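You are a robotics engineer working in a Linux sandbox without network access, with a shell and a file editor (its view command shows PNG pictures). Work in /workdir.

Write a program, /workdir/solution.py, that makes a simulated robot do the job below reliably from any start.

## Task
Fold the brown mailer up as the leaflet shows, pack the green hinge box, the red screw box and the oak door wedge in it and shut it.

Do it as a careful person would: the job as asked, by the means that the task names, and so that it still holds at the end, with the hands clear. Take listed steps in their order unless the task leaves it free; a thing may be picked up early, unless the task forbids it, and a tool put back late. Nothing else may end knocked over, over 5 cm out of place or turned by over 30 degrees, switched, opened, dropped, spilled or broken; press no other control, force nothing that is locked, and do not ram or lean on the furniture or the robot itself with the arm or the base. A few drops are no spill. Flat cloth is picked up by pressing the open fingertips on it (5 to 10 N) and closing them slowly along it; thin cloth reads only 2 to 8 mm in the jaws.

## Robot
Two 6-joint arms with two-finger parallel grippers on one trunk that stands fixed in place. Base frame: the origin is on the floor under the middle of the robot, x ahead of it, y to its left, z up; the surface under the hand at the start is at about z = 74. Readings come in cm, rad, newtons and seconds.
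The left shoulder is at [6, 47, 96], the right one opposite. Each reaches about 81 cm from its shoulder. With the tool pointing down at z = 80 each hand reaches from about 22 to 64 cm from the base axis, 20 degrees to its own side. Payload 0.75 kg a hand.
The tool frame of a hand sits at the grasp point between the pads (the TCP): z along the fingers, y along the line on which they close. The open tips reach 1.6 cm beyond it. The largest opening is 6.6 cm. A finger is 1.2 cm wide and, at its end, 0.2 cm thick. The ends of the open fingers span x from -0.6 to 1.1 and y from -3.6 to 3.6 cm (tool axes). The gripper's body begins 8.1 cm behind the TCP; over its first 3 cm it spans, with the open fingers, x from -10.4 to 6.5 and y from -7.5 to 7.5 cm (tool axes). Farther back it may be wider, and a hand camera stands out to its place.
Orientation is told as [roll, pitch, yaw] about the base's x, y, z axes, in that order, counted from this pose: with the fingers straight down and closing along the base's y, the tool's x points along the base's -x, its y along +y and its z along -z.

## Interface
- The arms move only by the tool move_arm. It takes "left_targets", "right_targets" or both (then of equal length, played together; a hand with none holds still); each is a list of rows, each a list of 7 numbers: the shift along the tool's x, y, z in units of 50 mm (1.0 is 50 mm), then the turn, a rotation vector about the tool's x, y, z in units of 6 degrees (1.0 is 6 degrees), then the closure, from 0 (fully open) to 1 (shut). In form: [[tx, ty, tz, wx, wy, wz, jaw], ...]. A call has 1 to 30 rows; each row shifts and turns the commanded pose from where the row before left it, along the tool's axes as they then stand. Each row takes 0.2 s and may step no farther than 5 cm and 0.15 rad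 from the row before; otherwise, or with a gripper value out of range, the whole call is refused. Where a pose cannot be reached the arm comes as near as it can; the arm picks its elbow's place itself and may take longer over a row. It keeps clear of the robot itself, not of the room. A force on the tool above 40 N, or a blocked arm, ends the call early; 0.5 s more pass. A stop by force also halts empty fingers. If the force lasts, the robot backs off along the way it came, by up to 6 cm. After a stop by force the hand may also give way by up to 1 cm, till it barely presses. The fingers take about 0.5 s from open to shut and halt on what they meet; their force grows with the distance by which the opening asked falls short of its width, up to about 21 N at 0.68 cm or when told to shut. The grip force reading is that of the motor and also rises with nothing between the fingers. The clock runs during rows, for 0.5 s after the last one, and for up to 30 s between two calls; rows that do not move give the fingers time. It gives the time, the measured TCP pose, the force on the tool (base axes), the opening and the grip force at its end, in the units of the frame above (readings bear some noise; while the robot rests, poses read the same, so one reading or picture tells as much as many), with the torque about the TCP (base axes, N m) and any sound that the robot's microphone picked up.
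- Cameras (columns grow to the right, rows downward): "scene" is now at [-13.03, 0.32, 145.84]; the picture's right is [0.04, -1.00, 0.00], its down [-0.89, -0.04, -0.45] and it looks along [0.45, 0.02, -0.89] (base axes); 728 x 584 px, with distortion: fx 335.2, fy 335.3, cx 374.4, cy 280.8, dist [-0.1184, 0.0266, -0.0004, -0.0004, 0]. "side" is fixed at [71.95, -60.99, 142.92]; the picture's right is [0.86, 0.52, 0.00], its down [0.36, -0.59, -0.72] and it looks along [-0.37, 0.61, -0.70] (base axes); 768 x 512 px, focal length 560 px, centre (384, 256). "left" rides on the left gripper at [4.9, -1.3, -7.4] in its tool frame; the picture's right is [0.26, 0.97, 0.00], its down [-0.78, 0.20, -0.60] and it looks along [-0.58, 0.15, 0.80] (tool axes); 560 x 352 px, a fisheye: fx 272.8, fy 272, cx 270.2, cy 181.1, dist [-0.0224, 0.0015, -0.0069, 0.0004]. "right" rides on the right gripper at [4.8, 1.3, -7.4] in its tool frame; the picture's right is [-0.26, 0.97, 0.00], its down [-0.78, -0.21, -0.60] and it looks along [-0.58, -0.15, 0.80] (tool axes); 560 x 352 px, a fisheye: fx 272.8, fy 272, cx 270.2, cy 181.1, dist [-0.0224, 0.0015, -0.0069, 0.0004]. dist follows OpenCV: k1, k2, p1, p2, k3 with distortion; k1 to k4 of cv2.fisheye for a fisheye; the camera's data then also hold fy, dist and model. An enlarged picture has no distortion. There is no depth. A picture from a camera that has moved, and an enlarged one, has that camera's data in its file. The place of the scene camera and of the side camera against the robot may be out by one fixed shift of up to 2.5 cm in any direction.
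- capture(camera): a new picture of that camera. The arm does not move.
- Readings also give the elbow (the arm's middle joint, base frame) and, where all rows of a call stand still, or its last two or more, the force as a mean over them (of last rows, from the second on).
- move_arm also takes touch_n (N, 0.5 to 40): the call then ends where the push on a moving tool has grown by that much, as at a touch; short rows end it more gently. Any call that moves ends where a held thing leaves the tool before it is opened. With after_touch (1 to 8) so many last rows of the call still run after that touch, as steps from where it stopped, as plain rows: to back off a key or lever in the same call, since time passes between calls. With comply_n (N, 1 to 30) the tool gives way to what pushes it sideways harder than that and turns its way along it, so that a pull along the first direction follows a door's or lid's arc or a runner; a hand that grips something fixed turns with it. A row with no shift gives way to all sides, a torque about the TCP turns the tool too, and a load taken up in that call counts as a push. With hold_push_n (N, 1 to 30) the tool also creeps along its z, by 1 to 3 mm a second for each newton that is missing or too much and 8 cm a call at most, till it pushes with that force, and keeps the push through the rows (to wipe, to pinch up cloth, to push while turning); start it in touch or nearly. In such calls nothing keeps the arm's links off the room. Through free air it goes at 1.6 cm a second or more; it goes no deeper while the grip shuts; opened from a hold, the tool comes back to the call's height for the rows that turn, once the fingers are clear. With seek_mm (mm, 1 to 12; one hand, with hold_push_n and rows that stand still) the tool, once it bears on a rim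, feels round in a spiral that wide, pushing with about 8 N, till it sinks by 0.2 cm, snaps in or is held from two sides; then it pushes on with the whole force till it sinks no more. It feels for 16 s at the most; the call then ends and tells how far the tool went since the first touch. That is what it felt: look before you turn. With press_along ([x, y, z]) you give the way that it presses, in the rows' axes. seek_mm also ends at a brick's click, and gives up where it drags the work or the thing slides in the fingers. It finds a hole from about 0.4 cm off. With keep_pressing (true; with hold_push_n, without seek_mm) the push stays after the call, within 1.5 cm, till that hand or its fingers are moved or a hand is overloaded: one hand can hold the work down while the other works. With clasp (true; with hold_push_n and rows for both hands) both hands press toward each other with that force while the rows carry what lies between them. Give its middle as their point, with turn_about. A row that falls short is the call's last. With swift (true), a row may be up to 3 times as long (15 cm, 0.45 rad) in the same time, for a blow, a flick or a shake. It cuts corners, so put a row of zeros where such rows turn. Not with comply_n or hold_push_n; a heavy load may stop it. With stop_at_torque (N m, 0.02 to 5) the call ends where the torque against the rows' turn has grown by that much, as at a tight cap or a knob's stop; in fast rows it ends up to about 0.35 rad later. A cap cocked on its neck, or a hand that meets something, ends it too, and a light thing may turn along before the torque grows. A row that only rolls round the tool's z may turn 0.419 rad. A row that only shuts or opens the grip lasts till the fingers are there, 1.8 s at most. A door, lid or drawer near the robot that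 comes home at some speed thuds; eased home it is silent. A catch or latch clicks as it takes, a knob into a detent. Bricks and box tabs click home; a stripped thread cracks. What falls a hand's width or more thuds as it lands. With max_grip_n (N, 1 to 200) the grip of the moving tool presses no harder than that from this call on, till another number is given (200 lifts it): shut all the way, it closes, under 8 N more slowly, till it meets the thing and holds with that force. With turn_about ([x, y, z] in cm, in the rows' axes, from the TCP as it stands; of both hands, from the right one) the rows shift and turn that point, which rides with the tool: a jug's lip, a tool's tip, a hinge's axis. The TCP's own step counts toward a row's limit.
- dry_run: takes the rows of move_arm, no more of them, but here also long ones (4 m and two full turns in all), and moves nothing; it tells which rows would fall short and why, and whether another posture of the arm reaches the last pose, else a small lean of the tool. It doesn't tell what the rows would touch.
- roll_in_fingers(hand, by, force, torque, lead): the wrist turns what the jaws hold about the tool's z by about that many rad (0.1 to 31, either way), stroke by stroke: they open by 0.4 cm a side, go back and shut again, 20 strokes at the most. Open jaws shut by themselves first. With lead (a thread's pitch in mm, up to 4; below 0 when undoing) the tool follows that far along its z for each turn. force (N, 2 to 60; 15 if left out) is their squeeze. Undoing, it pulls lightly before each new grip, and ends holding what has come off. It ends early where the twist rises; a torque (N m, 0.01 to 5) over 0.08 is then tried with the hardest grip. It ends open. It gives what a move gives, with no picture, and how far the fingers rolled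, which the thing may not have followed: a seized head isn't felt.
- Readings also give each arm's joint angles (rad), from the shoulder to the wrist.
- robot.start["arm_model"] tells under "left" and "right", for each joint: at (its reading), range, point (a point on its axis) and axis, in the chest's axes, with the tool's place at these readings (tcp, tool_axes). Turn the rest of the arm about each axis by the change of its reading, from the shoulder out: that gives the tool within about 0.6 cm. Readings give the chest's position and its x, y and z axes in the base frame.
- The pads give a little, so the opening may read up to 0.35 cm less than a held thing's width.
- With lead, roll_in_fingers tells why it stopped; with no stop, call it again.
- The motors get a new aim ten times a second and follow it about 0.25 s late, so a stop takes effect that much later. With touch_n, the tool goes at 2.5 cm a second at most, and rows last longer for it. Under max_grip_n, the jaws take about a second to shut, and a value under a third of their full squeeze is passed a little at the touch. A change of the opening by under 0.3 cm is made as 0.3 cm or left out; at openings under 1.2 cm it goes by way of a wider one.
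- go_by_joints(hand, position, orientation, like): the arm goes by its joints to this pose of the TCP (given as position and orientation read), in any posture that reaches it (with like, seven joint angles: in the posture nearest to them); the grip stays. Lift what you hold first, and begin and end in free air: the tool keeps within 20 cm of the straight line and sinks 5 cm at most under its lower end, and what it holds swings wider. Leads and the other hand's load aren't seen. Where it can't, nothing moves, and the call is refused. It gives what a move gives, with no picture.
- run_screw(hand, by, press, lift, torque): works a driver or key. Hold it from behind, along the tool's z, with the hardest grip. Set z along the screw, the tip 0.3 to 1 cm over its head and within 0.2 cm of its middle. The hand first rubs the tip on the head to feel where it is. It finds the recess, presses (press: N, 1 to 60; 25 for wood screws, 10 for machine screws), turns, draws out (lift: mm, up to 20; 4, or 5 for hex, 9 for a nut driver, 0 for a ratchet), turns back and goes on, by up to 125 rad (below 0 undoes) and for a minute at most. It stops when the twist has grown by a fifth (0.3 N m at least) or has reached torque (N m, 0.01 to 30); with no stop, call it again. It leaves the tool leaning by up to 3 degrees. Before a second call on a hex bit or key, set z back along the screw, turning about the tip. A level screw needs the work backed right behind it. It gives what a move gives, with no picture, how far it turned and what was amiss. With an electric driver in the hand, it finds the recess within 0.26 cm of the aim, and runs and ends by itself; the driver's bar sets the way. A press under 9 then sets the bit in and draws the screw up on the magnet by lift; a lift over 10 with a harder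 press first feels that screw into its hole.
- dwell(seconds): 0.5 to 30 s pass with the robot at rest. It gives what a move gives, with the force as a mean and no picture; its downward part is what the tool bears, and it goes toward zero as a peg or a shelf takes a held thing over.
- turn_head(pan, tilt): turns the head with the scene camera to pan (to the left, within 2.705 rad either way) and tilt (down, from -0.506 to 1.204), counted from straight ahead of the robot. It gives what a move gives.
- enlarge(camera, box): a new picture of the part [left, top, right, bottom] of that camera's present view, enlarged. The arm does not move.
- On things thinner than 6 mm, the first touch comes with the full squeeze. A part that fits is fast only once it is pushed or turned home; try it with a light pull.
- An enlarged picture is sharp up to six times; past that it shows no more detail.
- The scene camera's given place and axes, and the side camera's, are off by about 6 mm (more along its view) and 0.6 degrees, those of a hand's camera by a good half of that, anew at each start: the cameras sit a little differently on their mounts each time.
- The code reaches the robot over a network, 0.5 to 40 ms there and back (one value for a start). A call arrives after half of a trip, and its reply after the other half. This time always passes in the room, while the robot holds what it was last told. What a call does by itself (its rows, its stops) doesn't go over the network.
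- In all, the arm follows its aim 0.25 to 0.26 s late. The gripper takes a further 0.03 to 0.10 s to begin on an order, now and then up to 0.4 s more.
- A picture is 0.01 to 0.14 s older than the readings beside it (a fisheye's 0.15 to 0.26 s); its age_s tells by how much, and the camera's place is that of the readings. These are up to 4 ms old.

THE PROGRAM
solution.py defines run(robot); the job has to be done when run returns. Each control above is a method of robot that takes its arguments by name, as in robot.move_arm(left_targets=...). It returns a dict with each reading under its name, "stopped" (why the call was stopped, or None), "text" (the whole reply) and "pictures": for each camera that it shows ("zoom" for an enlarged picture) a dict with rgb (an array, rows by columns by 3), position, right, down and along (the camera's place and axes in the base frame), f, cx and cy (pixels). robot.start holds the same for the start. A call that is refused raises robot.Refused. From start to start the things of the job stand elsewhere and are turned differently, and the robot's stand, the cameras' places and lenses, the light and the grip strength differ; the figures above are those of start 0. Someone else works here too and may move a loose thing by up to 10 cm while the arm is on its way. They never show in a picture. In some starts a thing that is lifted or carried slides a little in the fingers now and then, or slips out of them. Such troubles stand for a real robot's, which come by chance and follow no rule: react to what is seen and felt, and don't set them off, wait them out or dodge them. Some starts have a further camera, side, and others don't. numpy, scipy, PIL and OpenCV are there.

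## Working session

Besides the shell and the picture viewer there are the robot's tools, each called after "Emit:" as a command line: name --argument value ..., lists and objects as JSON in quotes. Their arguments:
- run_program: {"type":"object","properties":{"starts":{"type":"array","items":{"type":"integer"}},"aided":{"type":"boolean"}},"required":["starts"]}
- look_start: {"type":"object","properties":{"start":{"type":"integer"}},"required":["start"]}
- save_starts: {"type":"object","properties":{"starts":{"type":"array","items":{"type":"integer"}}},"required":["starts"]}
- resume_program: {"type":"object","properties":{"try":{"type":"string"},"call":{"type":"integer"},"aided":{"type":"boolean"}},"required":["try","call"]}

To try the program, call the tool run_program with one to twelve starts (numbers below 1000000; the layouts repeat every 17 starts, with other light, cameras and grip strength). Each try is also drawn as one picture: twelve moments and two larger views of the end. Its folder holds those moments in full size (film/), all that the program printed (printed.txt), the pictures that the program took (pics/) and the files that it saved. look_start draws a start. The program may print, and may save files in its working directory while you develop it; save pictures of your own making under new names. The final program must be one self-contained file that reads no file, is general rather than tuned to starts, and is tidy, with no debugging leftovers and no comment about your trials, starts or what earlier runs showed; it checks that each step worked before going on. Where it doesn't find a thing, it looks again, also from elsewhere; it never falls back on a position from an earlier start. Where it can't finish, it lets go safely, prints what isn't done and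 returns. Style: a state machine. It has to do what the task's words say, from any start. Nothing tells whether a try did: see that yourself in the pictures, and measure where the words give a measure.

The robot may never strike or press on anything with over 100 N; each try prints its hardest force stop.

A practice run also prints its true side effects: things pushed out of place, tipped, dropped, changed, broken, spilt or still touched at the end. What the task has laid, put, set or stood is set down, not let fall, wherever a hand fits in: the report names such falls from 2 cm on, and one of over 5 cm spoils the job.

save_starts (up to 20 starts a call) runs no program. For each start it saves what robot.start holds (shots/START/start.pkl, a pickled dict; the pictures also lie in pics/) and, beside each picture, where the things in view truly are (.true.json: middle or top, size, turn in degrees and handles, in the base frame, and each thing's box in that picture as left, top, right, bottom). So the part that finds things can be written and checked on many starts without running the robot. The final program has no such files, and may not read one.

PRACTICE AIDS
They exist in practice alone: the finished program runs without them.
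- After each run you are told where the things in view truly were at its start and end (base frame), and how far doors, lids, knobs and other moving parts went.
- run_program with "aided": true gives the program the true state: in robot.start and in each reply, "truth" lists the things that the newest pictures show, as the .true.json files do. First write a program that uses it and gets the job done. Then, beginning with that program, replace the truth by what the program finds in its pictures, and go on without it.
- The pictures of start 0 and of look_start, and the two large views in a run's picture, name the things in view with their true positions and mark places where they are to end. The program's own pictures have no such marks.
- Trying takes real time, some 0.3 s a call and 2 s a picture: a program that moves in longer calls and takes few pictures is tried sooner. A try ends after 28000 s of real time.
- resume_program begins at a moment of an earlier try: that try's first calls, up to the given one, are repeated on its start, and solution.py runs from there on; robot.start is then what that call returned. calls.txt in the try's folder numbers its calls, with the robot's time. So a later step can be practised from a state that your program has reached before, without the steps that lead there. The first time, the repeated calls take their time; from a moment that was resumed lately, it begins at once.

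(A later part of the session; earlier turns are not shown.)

View /workdir/v/a.png

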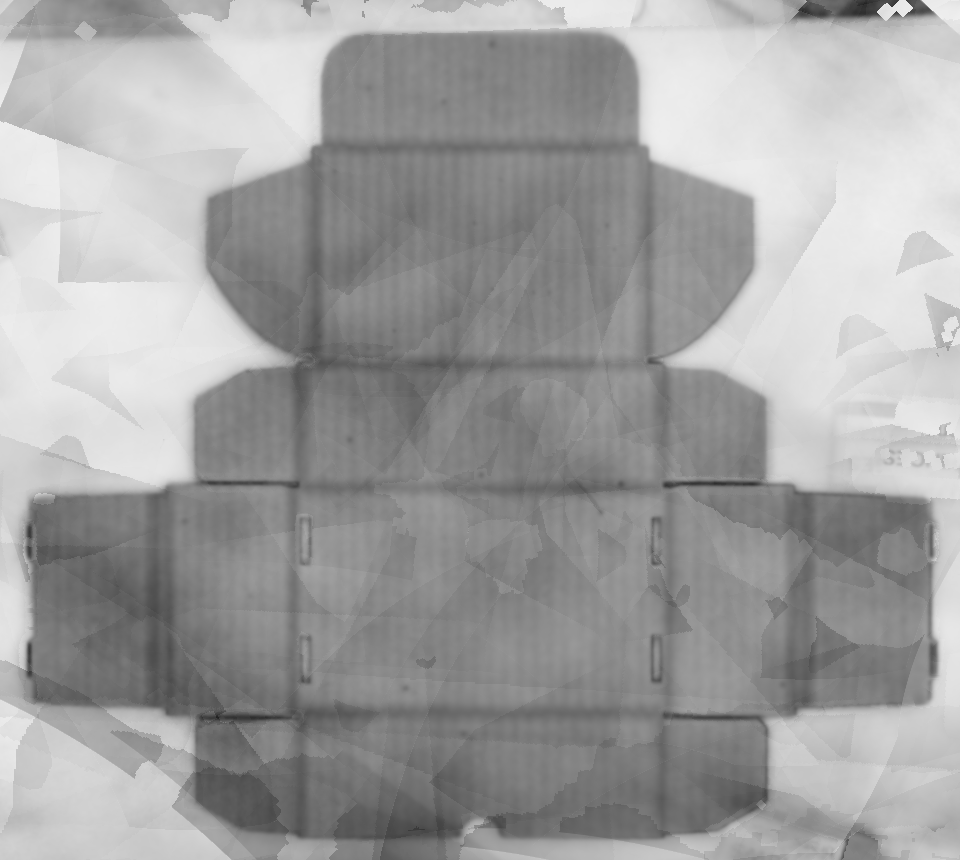

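```bash
cd /workdir && ls && wc -l src/*.py && cat src/p0_head.py src/p1_arm.py
```

```text
__pycache__
an1.py
an2.py
an3.py
an4.py
an5.py
an6.py
an7.py
an8.py
cal18.pkl
cal4.pkl
cal6.pkl
calposes.pkl
cam.py
crop.py
dev.py
ex_ear.py
ex_lid.py
ex_side.py
fit0.py
geo0.py
harness.py
mont.py
pics
rp.sh
runs
shots
solution.py
src
srch.py
start0
t1.py
t10.py
t11.py
t12.py
t2.py
t3.py
t4.py
t5.py
t6.py
t7.py
t8.py
t9.py
v
   85 src/p0_head.py
  208 src/p1_arm.py
   90 src/p2_card.py
  140 src/p3_room.py
  196 src/p4_eyes.py
  719 total
"""Fold a roll-end mailer, pack three things in it and shut it, with two arms.

Lengths are in cm, forces in N, angles in degrees unless they are joint angles.
The mailer's own frame has its origin under the middle of its floor, X along
its long side, Y toward the lid and z up from the table.
"""
import heapq
import re
from collections import namedtuple

import cv2
import numpy as np
from scipy.ndimage import map_coordinates
from scipy.optimize import least_squares
from scipy.spatial import cKDTree
from scipy.spatial.transform import Rotation

LEFT, RIGHT = "left", "right"
HANDS = (LEFT, RIGHT)
OTHER = {LEFT: RIGHT, RIGHT: LEFT}
SIGN = {LEFT: -1, RIGHT: 1}
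TABLE_Z = 74.0


class Trouble(Exception):
    """A step did not come out as it should."""


# --------------------------------------------------------------------------
# Geometry
# --------------------------------------------------------------------------

def vec(*values):
    return np.array(values, float)


def unit(v):
    return np.asarray(v, float) / np.linalg.norm(v)


def sin(degrees):
    return np.sin(np.radians(degrees))


def cos(degrees):
    return np.cos(np.radians(degrees))


def wrap(degrees, period=360):
    return (degrees + period / 2) % period - period / 2


def rot(rotvec):
    """Rotation matrix of a rotation vector in radians."""
    angle = np.linalg.norm(rotvec)
    if angle < 1e-12:
        return np.eye(3)
    x, y, z = np.asarray(rotvec, float) / angle
    cross = np.array([[0, -z, y], [z, 0, -x], [-y, x, 0]])
    return np.eye(3) + np.sin(angle) * cross + (1 - np.cos(angle)) * cross @ cross


def unrot(matrix):
    return Rotation.from_matrix(matrix).as_rotvec()


def about_x(degrees):
    return rot([np.radians(degrees), 0, 0])


def about_y(degrees):
    return rot([0, np.radians(degrees), 0])


def about_z(degrees):
    return rot([0, 0, np.radians(degrees)])


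def aim(azimuth, pitch, roll=0):
    """Tool axes for fingers that point along an azimuth and down by a pitch.

    With no roll the jaws close along a level line.
    """
    level = np.array([[0, 0, 1], [0, 1, 0], [-1, 0, 0]], float)
    return about_z(azimuth) @ about_y(pitch) @ level @ about_z(roll)
# --------------------------------------------------------------------------
# Arms
# --------------------------------------------------------------------------

JOINTS = [0, 1, 3, 4, 5, 6]
FULL_GAP = 6.59
TIP = 1.6
JOINT_SLACK = vec(3, 12, 9, 4, 4, 7) / 1000       # rad that friction leaves undone
JOINT_STIFFNESS = vec(75, 220, 150, 25, 100, 15)  # N m per rad
USUAL_POSTURE = vec(0.8, 0.5, 1.6, 0, 0.9, 0)
NO_PUSH = np.zeros(3)

# Where the TCP is to be, the opening of the jaws and the force that the tool is to exert.
Way = namedtuple("Way", "p R gap push")


class Arm:
    """One arm's kinematics, its calibration and what it was last told."""

    def __init__(self, name, start):
        model, chest = start["arm_model"][name], np.array(start["chest position"])
        self.name = name
        self.q_zero = np.array(model["at"])[JOINTS]
        self.points = np.array(model["point"])[JOINTS] + chest
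        self.axes = np.array([unit(model["axis"][j]) for j in JOINTS])
        self.limits = np.array(model["range"])[JOINTS]
        self.tcp = np.array(model["tcp"]) + chest
        self.tool = Rotation.from_matrix(np.array(model["tool_axes"]).T).as_matrix()
        self.offset, self.gain, self.shift = np.zeros(6), np.zeros(6), np.zeros(3)
        self.gap = FULL_GAP
        self.read(start)
        self.restart()

    def read(self, reply):
        name = self.name
        self.q_read = np.array(reply[name + "_joint angles"])[JOINTS]
        turn = Rotation.from_euler("xyz", reply[name + "_orientation"]).as_matrix()
        self.pose_read = np.array(reply[name + "_position"]), turn @ np.diag([-1.0, 1, -1])
        self.width = reply[name + "_grip_width"]
        self.force = np.array(reply[name + "_contact_force"])

    def restart(self):
        """Take the measured pose as the commanded one, as the robot does after a stop."""
        self.command = self.pose_read
        self.q = self.true_joints(self.q_read)
        self.slack, self.give = np.zeros(6), np.zeros(6)
        self.push = NO_PUSH

    def true_joints(self, q):
        return q + self.offset + self.gain * (q - USUAL_POSTURE)

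    def read_joints(self, q):
        return (q - self.offset + self.gain * USUAL_POSTURE) / (1 + self.gain)

    def chain(self, q):
        """TCP, tool axes, Jacobian and joint places by the robot's own model."""
        turn, shift, axes, places = np.eye(3), np.zeros(3), [], []
        for axis, point, angle in zip(self.axes, self.points, q - self.q_zero):
            axes.append(turn @ axis)
            places.append(turn @ point + shift)
            step = rot(axis * angle)
            shift, turn = shift + turn @ (point - step @ point), turn @ step
        p, axes, places = turn @ self.tcp + shift, np.array(axes), np.array(places)
        return p, turn @ self.tool, np.vstack([np.cross(axes, p - places).T, axes.T]), places

    def pose(self, q=None):
        """The true pose of the TCP at the given joint angles, or as it stands."""
        p, R = self.chain(self.true_joints(self.q_read) if q is None else q)[:2]
        return p + self.shift, R

    def solve(self, way, q, rounds=30):
        """Joint angles near q that reach a way point, or None."""
        weight = vec(1, 1, 1, 20, 20, 20)
        low, high = self.limits.T + self.offset + vec(0.02, -0.02)[:, None]
        for _ in range(rounds):
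            p, R, jacobian, _ = self.chain(q)
            miss = np.r_[way.p - self.shift - p, unrot(way.R @ R.T)] * weight
            if np.abs(miss).max() < 3e-3:
                break
            jacobian = jacobian * weight[:, None]
            step = np.linalg.solve(jacobian.T @ jacobian + 0.05 * np.eye(6), jacobian.T @ miss)
            q = np.clip(q + step * min(1, 0.4 / np.abs(step).max()), low, high)
        return q if np.linalg.norm(miss) < 0.1 else None

    def posture(self, way):
        """Joint angles for a way point with the wrist bent the usual way, or None."""
        found = []
        for roll in (0, 1.4, -1.4):
            for spin in (0, 2, -2):
                q = self.solve(way, vec(0.8, 0.4, 1.7, roll, 0.9, spin), 50)
                if q is not None and q[4] > 0.1:
                    found.append(q)
            if found:
                return min(found, key=lambda q: abs(q[3]))
        return None

    def line(self, ways, step, turn_step):
        """Joint angles, opening and push along straight lines through way points."""
        last, q, out = Way(*self.pose(self.q), self.gap, self.push), self.q, []
        for way in ways:
            turn = unrot(way.R @ last.R.T)
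            count = max(1, int(np.ceil(max(np.linalg.norm(way.p - last.p) / step,
                                           np.linalg.norm(turn) / turn_step))))
            for part in np.arange(1, count + 1) / count:
                q = self.solve(Way(last.p + (way.p - last.p) * part, rot(turn * part) @ last.R, 0, 0), q)
                if q is None:
                    raise Trouble(f"the {self.name} hand cannot reach {np.round(way.p)}")
                out.append((q, last.gap + (way.gap - last.gap) * part, last.push + (way.push - last.push) * part))
            last = way
        return out

    def swing(self, postures, gap):
        """The same along straight lines in joint space."""
        out, last = [], self.q
        for goal in postures:
            count = max(1, int(np.abs(goal - last).max() / 0.14))
            while True:
                qs = np.linspace(last, goal, count + 1)
                poses = [self.pose(q) for q in qs]
                if all(np.linalg.norm(a[0] - b[0]) < 3.8 and np.linalg.norm(unrot(a[1] @ b[1].T)) < 0.12
                       for a, b in zip(poses, poses[1:])):
                    break
                count += 1 + count // 6
            out += [(q, gap, NO_PUSH) for q in qs[1:]]
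            last = goal
        return out

    def rows(self, q, gap, push, last):
        """Rows of move_arm that bring the true joints to q, allowing for friction and the push."""
        give = self.chain(q)[2][:3].T @ push / 100 / JOINT_STIFFNESS
        self.slack = np.clip(self.slack + 2 * (q + give - self.q - self.give), -JOINT_SLACK, JOINT_SLACK)
        self.q, self.push, self.give = q, push, give
        if last or abs(gap - self.gap) > 0.35:
            self.gap = gap
        p, R = self.chain(self.read_joints(q) + self.slack + give)[:2]
        p0, R0 = self.command
        shift, turn = R0.T @ (p - p0), unrot(R0.T @ R)
        self.command = p, R
        count = int(max(np.linalg.norm(shift) / 4.9, np.linalg.norm(turn) / 0.148)) + 1
        closure = float(np.clip(1 - self.gap / FULL_GAP, 0, 1))
        return [[*(rot(-turn * k / count) @ shift / count / 5).tolist(),
                 *(np.degrees(turn) / count / 6).tolist(), closure] for k in range(count)]


class Body:
    """Both arms and the cameras."""

    def __init__(self, robot):
        self.robot = robot
        self.arms = {hand: Arm(hand, robot.start) for hand in HANDS}

    def note(self, reply):
        for arm in self.arms.values():
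            if arm.name + "_joint angles" in reply:
                arm.read(reply)
        return reply

    def play(self, paths, carrying=False, **options):
        """Play joint paths of one or both arms together; a stop is trouble.

        Card slides off a finger as it folds, which ends a call too; then the rest is played.
        """
        length = max(len(path) for path in paths.values())
        rows, steps = {hand: [] for hand in paths}, []
        for k in range(length):
            new = {hand: self.arms[hand].rows(*path[min(k, len(path) - 1)], k >= len(path) - 1)
                   for hand, path in paths.items()}
            count = max(len(part) for part in new.values())
            steps += [k] * count
            for hand, part in new.items():
                rows[hand] += part + [[0.0] * 6 + part[-1][6:]] * (count - len(part))
        for k in range(0, len(steps), 30):
            reply = self.note(self.robot.move_arm(**{h + "_targets": r[k:k + 30] for h, r in rows.items()}, **options))
            stop = reply["stopped"]
            short = [hand for hand in paths if any(hand in key and "reach" in key for key in reply)]
            if not stop and not short:
                continue
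            rest = {hand: [(arm.q, arm.gap, arm.push)] for hand, arm in self.arms.items()}
            for hand in HANDS if stop else paths:
                self.arms[hand].restart()
            if carrying or "left the tool" not in (stop or ""):
                raise Trouble(stop or f"the {short[0]} hand fell short")
            row = re.search(r"row (\d+)", stop)
            done = steps[min(k + (int(row[1]) if row else 30), len(steps) - 1)]
            return self.play(rest | {hand: path[min(done, len(path) - 1):] for hand, path in paths.items()}, **options)

    def move(self, ways, step=2.0, turn_step=0.1, **options):
        """Move hands along straight lines; ways holds a list of way points for each hand."""
        self.play({hand: self.arms[hand].line(points, step, turn_step) for hand, points in ways.items()}, **options)

    def swing(self, ways):
        """Move hands through free air by their joints."""
        paths = {}
        for hand, points in ways.items():
            postures = [self.arms[hand].posture(way) for way in points]
            if any(q is None for q in postures):
                raise Trouble(f"the {hand} arm has no posture for the next step")
            paths[hand] = self.arms[hand].swing(postures, points[-1].gap)
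        self.play(paths)

    def grip(self, hand, gap, **options):
        arm = self.arms[hand]
        self.play({hand: [(arm.q, gap, arm.push)] * 2}, **options)

    def picture(self, camera, box=None):
        if box is None:
            return self.note(self.robot.capture(camera=camera))["pictures"][camera]
        return self.note(self.robot.enlarge(camera=camera, box=[int(v) for v in box]))["pictures"]["zoom"]
```

```bash
cd /workdir && cat src/p2_card.py src/p3_room.py src/p4_eyes.py
```

```text
# --------------------------------------------------------------------------
# The mailer
# --------------------------------------------------------------------------

CARD = 0.3
FLOOR_X, FLOOR_Y = 9.58, 5.65
EAR_X, RIDGE_X, INNER_X, STRIP_X = 9.23, 15.89, 16.57, 22.4
LID_Y, TUCK_Y, END_Y = 11.94, 22.9, 28.45
WING_X, WING_END = 8.43, 13.6
WALL = 6.28

# A panel of the flat blank: the panel it hangs on, a point and the axis of its crease, and its outline.
Panel = namedtuple("Panel", "parent point axis outline")


def make_panels():
    def flip(outline, x, y):
        return [(u * x, v * y) for u, v in outline]

    def whole(half):
        return half + flip(half, -1, 1)[::-1]

    ear = [(EAR_X, 5.95), (14.0, 5.95), (14.26, 6.25), (14.26, 10.1), (11.85, 11.47), (EAR_X, 11.68)]
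    wing = [(WING_X, 12.1), (9.6, 12.25), (11, 13.15), (12.3, 14.6), (WING_END, 16.5), (WING_END, 20.1), (WING_X, 22.1)]
    inner = [(INNER_X, 5.35), (STRIP_X, 5.1), (STRIP_X, 3.98), (22.65, 3.85), (22.65, 2.0), (STRIP_X, 1.87)]
    panels = {
        "floor": (None, (0, 0), (0, 0), whole([(FLOOR_X, -FLOOR_Y), (FLOOR_X, FLOOR_Y)])),
        "front wall": ("floor", (0, -FLOOR_Y), (-1, 0),
                       whole([(EAR_X, -FLOOR_Y), (EAR_X, -11.9), (1.05, -11.9), (0.85, -11.25), (0.4, -10.9)])),
        "back wall": ("floor", (0, FLOOR_Y), (1, 0), whole([(EAR_X, FLOOR_Y), (EAR_X, LID_Y)])),
        "lid": ("back wall", (0, LID_Y), (1, 0), whole([(WING_X, LID_Y), (WING_X, TUCK_Y)])),
        "tuck flap": ("lid", (0, TUCK_Y), (1, 0),
                      whole([(7.9, TUCK_Y), (7.9, 26.4), (7.65, 27.4), (6.9, 28.15), (5.9, END_Y)])),
    }
    for hand, s in SIGN.items():
        for name, parent, x, outline in (
                ("front ear", "front wall", EAR_X, flip(ear, 1, -1)),
                ("back ear", "back wall", EAR_X, ear),
                ("lid wing", "lid", WING_X, wing),
                ("outer wall", "floor", FLOOR_X, [(FLOOR_X, -5.75), (RIDGE_X, -5.75), (RIDGE_X, 5.75), (FLOOR_X, 5.75)]),
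                ("wall top", f"{hand} outer wall", RIDGE_X,
                 [(RIDGE_X, -5.37), (INNER_X, -5.35), (INNER_X, 5.35), (RIDGE_X, 5.37)]),
                ("inner wall", f"{hand} wall top", INNER_X, inner + flip(inner, 1, -1)[::-1])):
            panels[f"{hand} {name}"] = (parent, (s * x, 0), (0, -s), flip(outline, s, 1))
    return {name: Panel(parent, vec(*point, CARD / 2), vec(*axis, 0), np.c_[outline, np.full(len(outline), CARD / 2)])
            for name, (parent, point, axis, outline) in panels.items()}


PANELS = make_panels()


class Mailer:
    """Where the mailer lies and how far its creases are folded."""

    def __init__(self, x, y, yaw, folds=None):
        self.x, self.y, self.yaw = x, y, yaw
        self.folds = {name: 0.0 for name in PANELS if name != "floor"} | dict(folds or {})
        self.origin, self.axes = vec(x, y, TABLE_Z), about_z(yaw)

    def frames(self):
        """For each panel, the turn and shift that take it from the flat blank to the base frame."""
        out = {"floor": (self.axes, self.origin)}
        for name, panel in PANELS.items():
            if panel.parent:
                turn, shift = out[panel.parent]
                fold = rot(panel.axis * np.radians(self.folds[name]))
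                out[name] = turn @ fold, shift + turn @ (panel.point - fold @ panel.point)
        return out

    def outlines(self):
        return {name: PANELS[name].outline @ turn.T + shift for name, (turn, shift) in self.frames().items()}

    def way(self, hand, tip, axes, gap=0.0, finger=None, push=(0, 0, 0)):
        """A way point from where the fingertips are to be, in the mailer's frame.

        It is written for the right hand and mirrored for the left one. With finger (a direction)
        the tip is that of the finger on that side, else the middle between both.
        """
        mirror = np.diag([SIGN[hand], 1.0, 1.0])
        side = 0 if finger is None else np.sign(axes[:, 1] @ finger)
        tcp = np.array(tip, float) - axes @ vec(0, side * gap / 2, TIP)
        turn = self.axes @ mirror
        return Way(self.origin + turn @ tcp, turn @ axes @ np.diag([1.0, SIGN[hand], 1.0]), gap, turn @ np.array(push, float))

    def tip(self, arm, finger=None):
        """Where an arm's fingertips are, in the same terms."""
        p, R = arm.pose()
        back = np.diag([SIGN[arm.name], 1.0, 1.0]) @ self.axes.T
        side = 0 if finger is None else np.sign((back @ R[:, 1]) @ finger)
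        return back @ (p + R @ vec(0, side * arm.width / 2, TIP) - self.origin)
# --------------------------------------------------------------------------
# Keeping clear
# --------------------------------------------------------------------------

DECK_X, DECK_Z = 17.5, 83.0   # front edge and top of the robot's own deck
LEAFLET_LEAN = 30
MARGIN = 1.8


def block(xs, ys, zs):
    """Points all through a box, no more than about 2.5 cm apart."""
    grids = np.meshgrid(*(np.linspace(a, b, int((b - a) / 2.6) + 2) for a, b in (xs, ys, zs)))
    return np.stack(grids, -1).reshape(-1, 3)


def finger_points():
    back = np.linspace(0, 8.6, 6)
    spans = np.interp(back, [0, 6.8, 8.6], [-0.5, -2.7, -2]), np.interp(back, [0, 5.1, 6.6, 8.6], [0.6, 1.6, 2.8, 1.8])
    faces = np.interp(back, [0, 8.1], [0, 0.65]), np.interp(back, [0, 5, 7.1], [0.15, 2.3, 2.55])
    return np.vstack([np.c_[x, y, TIP - back] for x in spans for y in faces])


FINGER = finger_points()
GRIPPER = {hand: np.vstack([block((-1.8, 1.8), (-7.5, 7.5), (-9.8, -7)),
                            block((3.8, 6.1), (1.3 * s - 1.2, 1.3 * s + 1.2), (-8.7, -6.7)),
                            block((-10.4, -6), (-2.1, 2.1), (-13.7, -9.2)),
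                            block((-6, -3.5), (-1.2, 1.2), (-13, -10.5)),
                            block((-2.5, 2.5), (-2.5, 2.5), (-22, -11))]) for hand, s in SIGN.items()}
FOREARM = block((-1.2, 1.2), (-1.2, 1.2), (-1.2, 1.2)) * 2


def arm_points(arm, q, gap):
    """Points on the fingers, the gripper and the forearm."""
    p, R, _, joints = arm.chain(q)
    finger = FINGER + [0, gap / 2, 0]
    tool = np.vstack([finger, finger * [1, -1, 1], GRIPPER[arm.name]]) @ R.T + p
    return np.vstack([tool, *(FOREARM + spot for spot in np.linspace(joints[2], joints[4], 8))]) + arm.shift


def panel_distance(points, outline):
    """The least distance of points from a panel, both as in the flat blank."""
    low, high = outline.min(0) - 3, outline.max(0) + 3
    points = points[((points > low) & (points < high)).all(1)]
    polygon = outline[:, :2].astype(np.float32)
    return min((np.hypot(min(0, cv2.pointPolygonTest(polygon, (x, y), True)), z - CARD / 2)
                for x, y, z in points.tolist()), default=3)


class Room:
    """What the arms have to keep clear of, and ways round it."""

    def __init__(self, body):
        self.body = body
        self.mailer = None
        self.leaflet_x = 60.0
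        self.floor = TABLE_Z + 1.0

    def clearance(self, points, panels, other):
        ahead, above = points[:, 0] - DECK_X, points[:, 2] - DECK_Z
        gaps = [np.where((ahead > 0) & (above > 0), np.hypot(ahead, above), np.maximum(ahead, above)).min(),
                points[:, 2].min() - self.floor,
                ((self.leaflet_x - points[:, 0]) * cos(LEAFLET_LEAN) + (points[:, 2] - TABLE_Z) * sin(LEAFLET_LEAN)).min(),
                other.query(points, distance_upper_bound=6)[0].min() - 1]
        gaps += [panel_distance((points - shift) @ turn, outline) for turn, shift, outline in panels]
        return np.minimum(gaps, MARGIN)

    def route(self, hand, goal, other_posture):
        """Postures that lead a hand to a way point through free air, or None."""
        arm, other = self.body.arms[hand], self.body.arms[OTHER[hand]]
        other = cKDTree(arm_points(other, other_posture, other.gap))
        panels = [(turn, shift, PANELS[name].outline) for name, (turn, shift) in self.mailer.frames().items()
                  if turn[2, 2] < 0.99 or abs(shift[2] - TABLE_Z) > 0.5] if self.mailer else []
        gap = max(arm.gap, goal.gap)

        def room_at(q):
            return self.clearance(arm_points(arm, q, gap), panels, other)

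        nodes = [arm.q, arm.posture(goal), arm.posture(parked(hand))]
        if nodes[1] is None:
            raise Trouble(f"the {hand} arm has no posture for the next step")
        outward = vec(0, -SIGN[hand], 0)
        for q in nodes[:2]:
            p, R = arm.pose(q)
            for shift in (-7 * R[:, 2], vec(0, 0, 7), vec(0, 0, 7) + 8 * outward, vec(0, 0, 4) + 16 * outward,
                          vec(-4, 0, 14), vec(-4, 0, 14) + 14 * outward):
                nodes.append(arm.solve(Way(p + shift, R, gap, NO_PUSH), q))
        nodes = [q for q in nodes if q is not None]
        rooms = [room_at(q) for q in nodes]
        tips = [arm.pose(q)[0] for q in nodes]

        def length(i, j):
            return np.linalg.norm(tips[i] - tips[j]) + 14 * np.abs(nodes[i] - nodes[j]).max()

        def free(i, j):
            least = np.minimum(rooms[i] if i < 2 else MARGIN, rooms[j] if j < 2 else MARGIN)
            least = least - np.clip(least / 4, 0.02, 0.3)
            return all((room_at(q) >= least).all()
                       for q in np.linspace(nodes[j], nodes[i], int(length(i, j) / 2) + 2)[:-1])

        queue, reached = [(0, [0])], set()
        while queue:
            cost, path = heapq.heappop(queue)
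            if path[-1] in reached or len(path) > 1 and not free(*path[-2:]):
                continue
            if path[-1] == 1:
                return [nodes[k] for k in path[1:]]
            reached.add(path[-1])
            for k in set(range(len(nodes))) - reached:
                heapq.heappush(queue, (cost + length(path[-1], k) + 3, path + [k]))
        return None

    def travel(self, goals):
        """Bring hands to way points through free air: together where that is safe, else in turn."""
        arms = self.body.arms
        for order in (list(goals), list(goals)[::-1]):
            postures, routes = {hand: arms[hand].q for hand in HANDS}, {}
            for hand in order:
                routes[hand] = self.route(hand, goals[hand], postures[OTHER[hand]])
                if routes[hand] is None:
                    break
                postures[hand] = routes[hand][-1]
            else:
                paths = {hand: arms[hand].swing(routes[hand], goals[hand].gap) for hand in order}
                for turn in [order] if self.apart(paths) else [[hand] for hand in order]:
                    self.body.play({hand: paths[hand] for hand in turn})
                return
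        raise Trouble(f"no free way for the {' and '.join(goals)} hand")

    def apart(self, paths):
        """Whether two paths can be played at the same time."""
        for k in range(max(map(len, paths.values())) if len(paths) > 1 else 0):
            left, right = (arm_points(self.body.arms[hand], *paths[hand][min(k, len(paths[hand]) - 1)][:2])
                           for hand in HANDS)
            if cKDTree(left).query(right)[0].min() < 3:
                return False
        return True


def parked(hand, gap=FULL_GAP):
    return Way(vec(33, -36 * SIGN[hand], 93), aim(0, 90), gap, NO_PUSH)
# --------------------------------------------------------------------------
# Pictures
# --------------------------------------------------------------------------

class Camera:
    """A camera's place, its axes (as columns: right, down, along) and its lens."""

    def __init__(self, picture, place=None, axes=None):
        self.picture = picture
        self.place = np.array(picture["position"], float) if place is None else place
        self.axes = np.array([picture[key] for key in ("right", "down", "along")], float).T if axes is None else axes

    def moved(self, change):
        """The same camera, shifted (cm) and turned (a rotation vector in degrees)."""
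        return Camera(self.picture, self.place + change[:3], rot(np.radians(change[3:6])) @ self.axes)

    def project(self, points):
        lens = self.picture
        x, y, z = ((np.reshape(points, (-1, 3)) - self.place) @ self.axes).T
        if lens.get("model") == "fisheye":
            radius = np.hypot(x, y) + 1e-9
            angle = np.minimum(np.arctan2(radius, z), 1.5)
            scale = angle * np.polyval([*lens["dist"][::-1], 1], angle ** 2) / radius
            x, y = x * scale, y * scale
        else:
            k1, k2, p1, p2, k3 = lens.get("dist", np.zeros(5))
            x, y = x / np.maximum(z, 1), y / np.maximum(z, 1)
            square = np.minimum(x * x + y * y, 4)
            scale = np.polyval([k3, k2, k1, 1], square)
            x, y = (x * scale + 2 * p1 * x * y + p2 * (square + 2 * x * x),
                    y * scale + 2 * p2 * x * y + p1 * (square + 2 * y * y))
        return np.c_[lens["f"] * x + lens["cx"], lens.get("fy", lens["f"]) * y + lens["cy"]]


def sample(image, pixels):
    """Values of a picture at pixels between its own; zero outside it."""
    return map_coordinates(image, [pixels[..., 1], pixels[..., 0]], order=1, output=np.float32)


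class Colours:
    """Which pixels of a picture show card, bare table, or the green or red of a box."""

    def __init__(self, rgb):
        smooth = cv2.GaussianBlur(rgb.astype(np.float32), (0, 0), 0.8)
        logs = np.log(smooth + 6)
        light, warmth, redness = logs.mean(2), logs[..., 0] - logs[..., 2], logs[..., 0] - logs[..., 1]
        top = np.percentile(light, 95)
        plain = (light > top - 0.3) & (warmth < np.median(warmth[light >= top]) + 0.15)
        light, warmth, redness = light - top, warmth - np.median(warmth[plain]), redness - np.median(redness[plain])
        self.light, self.warmth, self.blue = light, warmth, smooth[..., 2]
        self.red = (redness > 0.4) & (redness > 0.68 * warmth)
        self.green = (redness < -0.22) & (light > -2.2)
        self.card = (warmth > 0.19) & (redness > 0.03) & (light > -2.2) & ~self.red
        self.table = (warmth < 0.19) & (warmth > np.minimum(-0.25 - 0.25 * light, -0.05)) & (np.abs(redness) < 0.12) & (light > -0.85)


# --------------------------------------------------------------------------
# Matching the mailer's model to a picture
# --------------------------------------------------------------------------

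def rim(outline, step, corners):
    """Points round an outline and its direction at each."""
    points, directions = [], []
    for a, b in zip(outline, np.roll(outline, -1, 0)):
        length = np.linalg.norm(b - a)
        count = int(length / step) + corners
        parts = (np.arange(count) + (0 if corners else 0.5)) / max(count, 1)
        points += [a + (b - a) * part for part in parts]
        directions += [(b - a) / length] * count
    return np.array(points), np.array(directions)


class Marks:
    """Points fixed to the panels of the blank."""

    def __init__(self, points, panels):
        self.points, self.panels = points, panels

    def placed(self, mailer):
        turns, shifts = map(np.array, zip(*mailer.frames().values()))
        return np.einsum("nij,nj->ni", turns[self.panels], self.points) + shifts[self.panels]


def rim_marks(step, corners):
    rims = [rim(panel.outline, step, corners) for panel in PANELS.values()]
    panels = np.concatenate([np.full(len(points), k) for k, (points, _) in enumerate(rims)])
    return Marks(np.vstack([points for points, _ in rims]), panels), np.vstack([way for _, way in rims])


CORNERS, _ = rim_marks(3.0, True)
EDGE_POINTS, EDGE_WAYS = rim_marks(0.45, False)
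FACES = vec(0, 0, -CARD / 2), vec(0, 0, CARD / 2)


def silhouette(camera, mailer, shape, shrink=1, layers=(0,)):
    """The pixels that the mailer covers in a picture shrunk by a factor."""
    mask = np.zeros(shape, np.uint8)
    ends = np.flatnonzero(np.diff(CORNERS.panels)) + 1
    for layer in layers:
        pixels = camera.project(Marks(CORNERS.points + layer, CORNERS.panels).placed(mailer))
        for polygon in np.split(np.round(((pixels + 0.5) / shrink - 0.5) * 16).astype(np.int32), ends):
            cv2.fillPoly(mask, [polygon], 1, shift=4)
    return mask


def climb(score, x, steps, halvings=2):
    """Improve x one value at a time, with ever finer steps."""
    best, steps = score(x), np.diag(steps).astype(float)
    for _ in range(halvings + 1):
        for _ in range(12):
            before = best
            for step in (*steps, *-steps):
                tried = score(x + step)
                if tried > best:
                    best, x = tried, x + step
            if best == before:
                break
        steps /= 2
    return x


class Match:
    """Fits a model to the card in one picture.

    A model is a function from a vector of unknowns to a camera and a mailer.
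    """

    def __init__(self, picture, clutter=None, shrink=3):
        colours = Colours(picture["rgb"])
        card = colours.card if clutter is None else colours.card & ~clutter
        self.card, self.table, self.blue = card.astype(np.float32), colours.table.astype(np.float32), colours.blue
        self.shrink = shrink
        self.evidence = cv2.resize(self.card - self.table, None, fx=1 / shrink, fy=1 / shrink, interpolation=cv2.INTER_AREA)

    def overlap(self, camera, mailer):
        """Pixels of card less pixels of table where the mailer should be."""
        return float((self.evidence * silhouette(camera, mailer, self.evidence.shape, self.shrink)).sum())

    def contour(self, camera, mailer):
        """Marks on the border of the mailer's silhouette, their pixels and the outward direction there."""
        mask = silhouette(camera, mailer, self.card.shape, layers=(0, *FACES))
        mask = cv2.morphologyEx(mask, cv2.MORPH_CLOSE, np.ones((5, 5), np.uint8))
        points, panels = EDGE_POINTS.points, EDGE_POINTS.panels
        low, high, ahead = (camera.project(Marks(points + shift, panels).placed(mailer))
                            for shift in (*FACES, FACES[0] + 0.1 * EDGE_WAYS))
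        normal = (ahead - low) @ [[0, 1], [-1, 0]]
        normal /= np.linalg.norm(normal, axis=1, keepdims=True) + 1e-9
        normal = np.vstack([normal, -normal])
        low, high, points, panels = (np.concatenate([part, part]) for part in (low, high, points, panels))
        upper = (((high - low) * normal).sum(1) > 0)[:, None]
        pixels = np.where(upper, high, low)
        inside, near, far = (sample(mask, pixels + reach * normal) for reach in (-2, 2.5, 6))
        keep = (inside > 0.5) & (near < 0.5) & (far < 0.5)
        return Marks((points + np.where(upper, FACES[1], FACES[0]))[keep], panels[keep]), pixels[keep], normal[keep]

    def edges(self, pixels, normal, reach):
        """How far along each normal card gives way to table, and whether it does."""
        offsets = np.arange(-reach - 5, reach + 6)
        lines = pixels[:, None] + normal[:, None] * offsets[:, None]
        card, table, blue = (sample(image, lines) for image in (self.card, self.table, self.blue))
        count = 2 * reach + 1
        sides = sum(card[:, k:k + count] for k in range(4)) * sum(table[:, k:k + count] for k in range(7, 11)) / 16
        rise = blue[:, 2:] - blue[:, :-2]
        score = (sides > 0.45) * rise[:, 4:4 + count] / (1 + (offsets[5:-5] / reach) ** 2)
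        rows, best = np.arange(len(score)), score.argmax(1)
        before, peak, after = (rise[rows, best + k] for k in (3, 4, 5))
        fraction = np.clip(0.5 * (before - after) / np.minimum(before - 2 * peak + after, -1e-6), -1, 1)
        return best - reach + fraction, score[rows, best] > 5

    def refine(self, model, x, guess, spread, reaches=(12, 7, 4, 3)):
        """Bring the model's contour onto the edges; gives the unknowns and their covariance.

        They are taken to lie within about spread of guess.
        """
        for reach in reaches:
            marks, pixels, normal = self.contour(*model(x))
            distance, found = self.edges(pixels, normal, reach)
            marks, normal = Marks(marks.points[found], marks.panels[found]), normal[found]
            edge = pixels[found] + normal * distance[found, None]

            def misses(trial):
                camera, mailer = model(trial)
                miss = ((camera.project(marks.placed(mailer)) - edge) * normal).sum(1)
                return np.r_[miss / np.sqrt(1 + np.abs(miss) * 4 / reach), (trial - guess) / spread]

            result = least_squares(misses, x, x_scale=spread, max_nfev=8)
            x = result.x
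        return x, np.linalg.inv(result.jac.T @ result.jac)

    def agreement(self, camera, mailer):
        """How many marks of the contour lie on an edge, and how many lie in plain card or table."""
        _, pixels, normal = self.contour(camera, mailer)
        distance, found = self.edges(pixels, normal, 3)
        hit = found & (np.abs(distance) < 2.5)
        wrong = (sample(self.card, pixels + 4 * normal) > 0.5) | (sample(self.table, pixels - 4 * normal) > 0.5)
        return int(hit.sum()), int((wrong & ~hit).sum())
```

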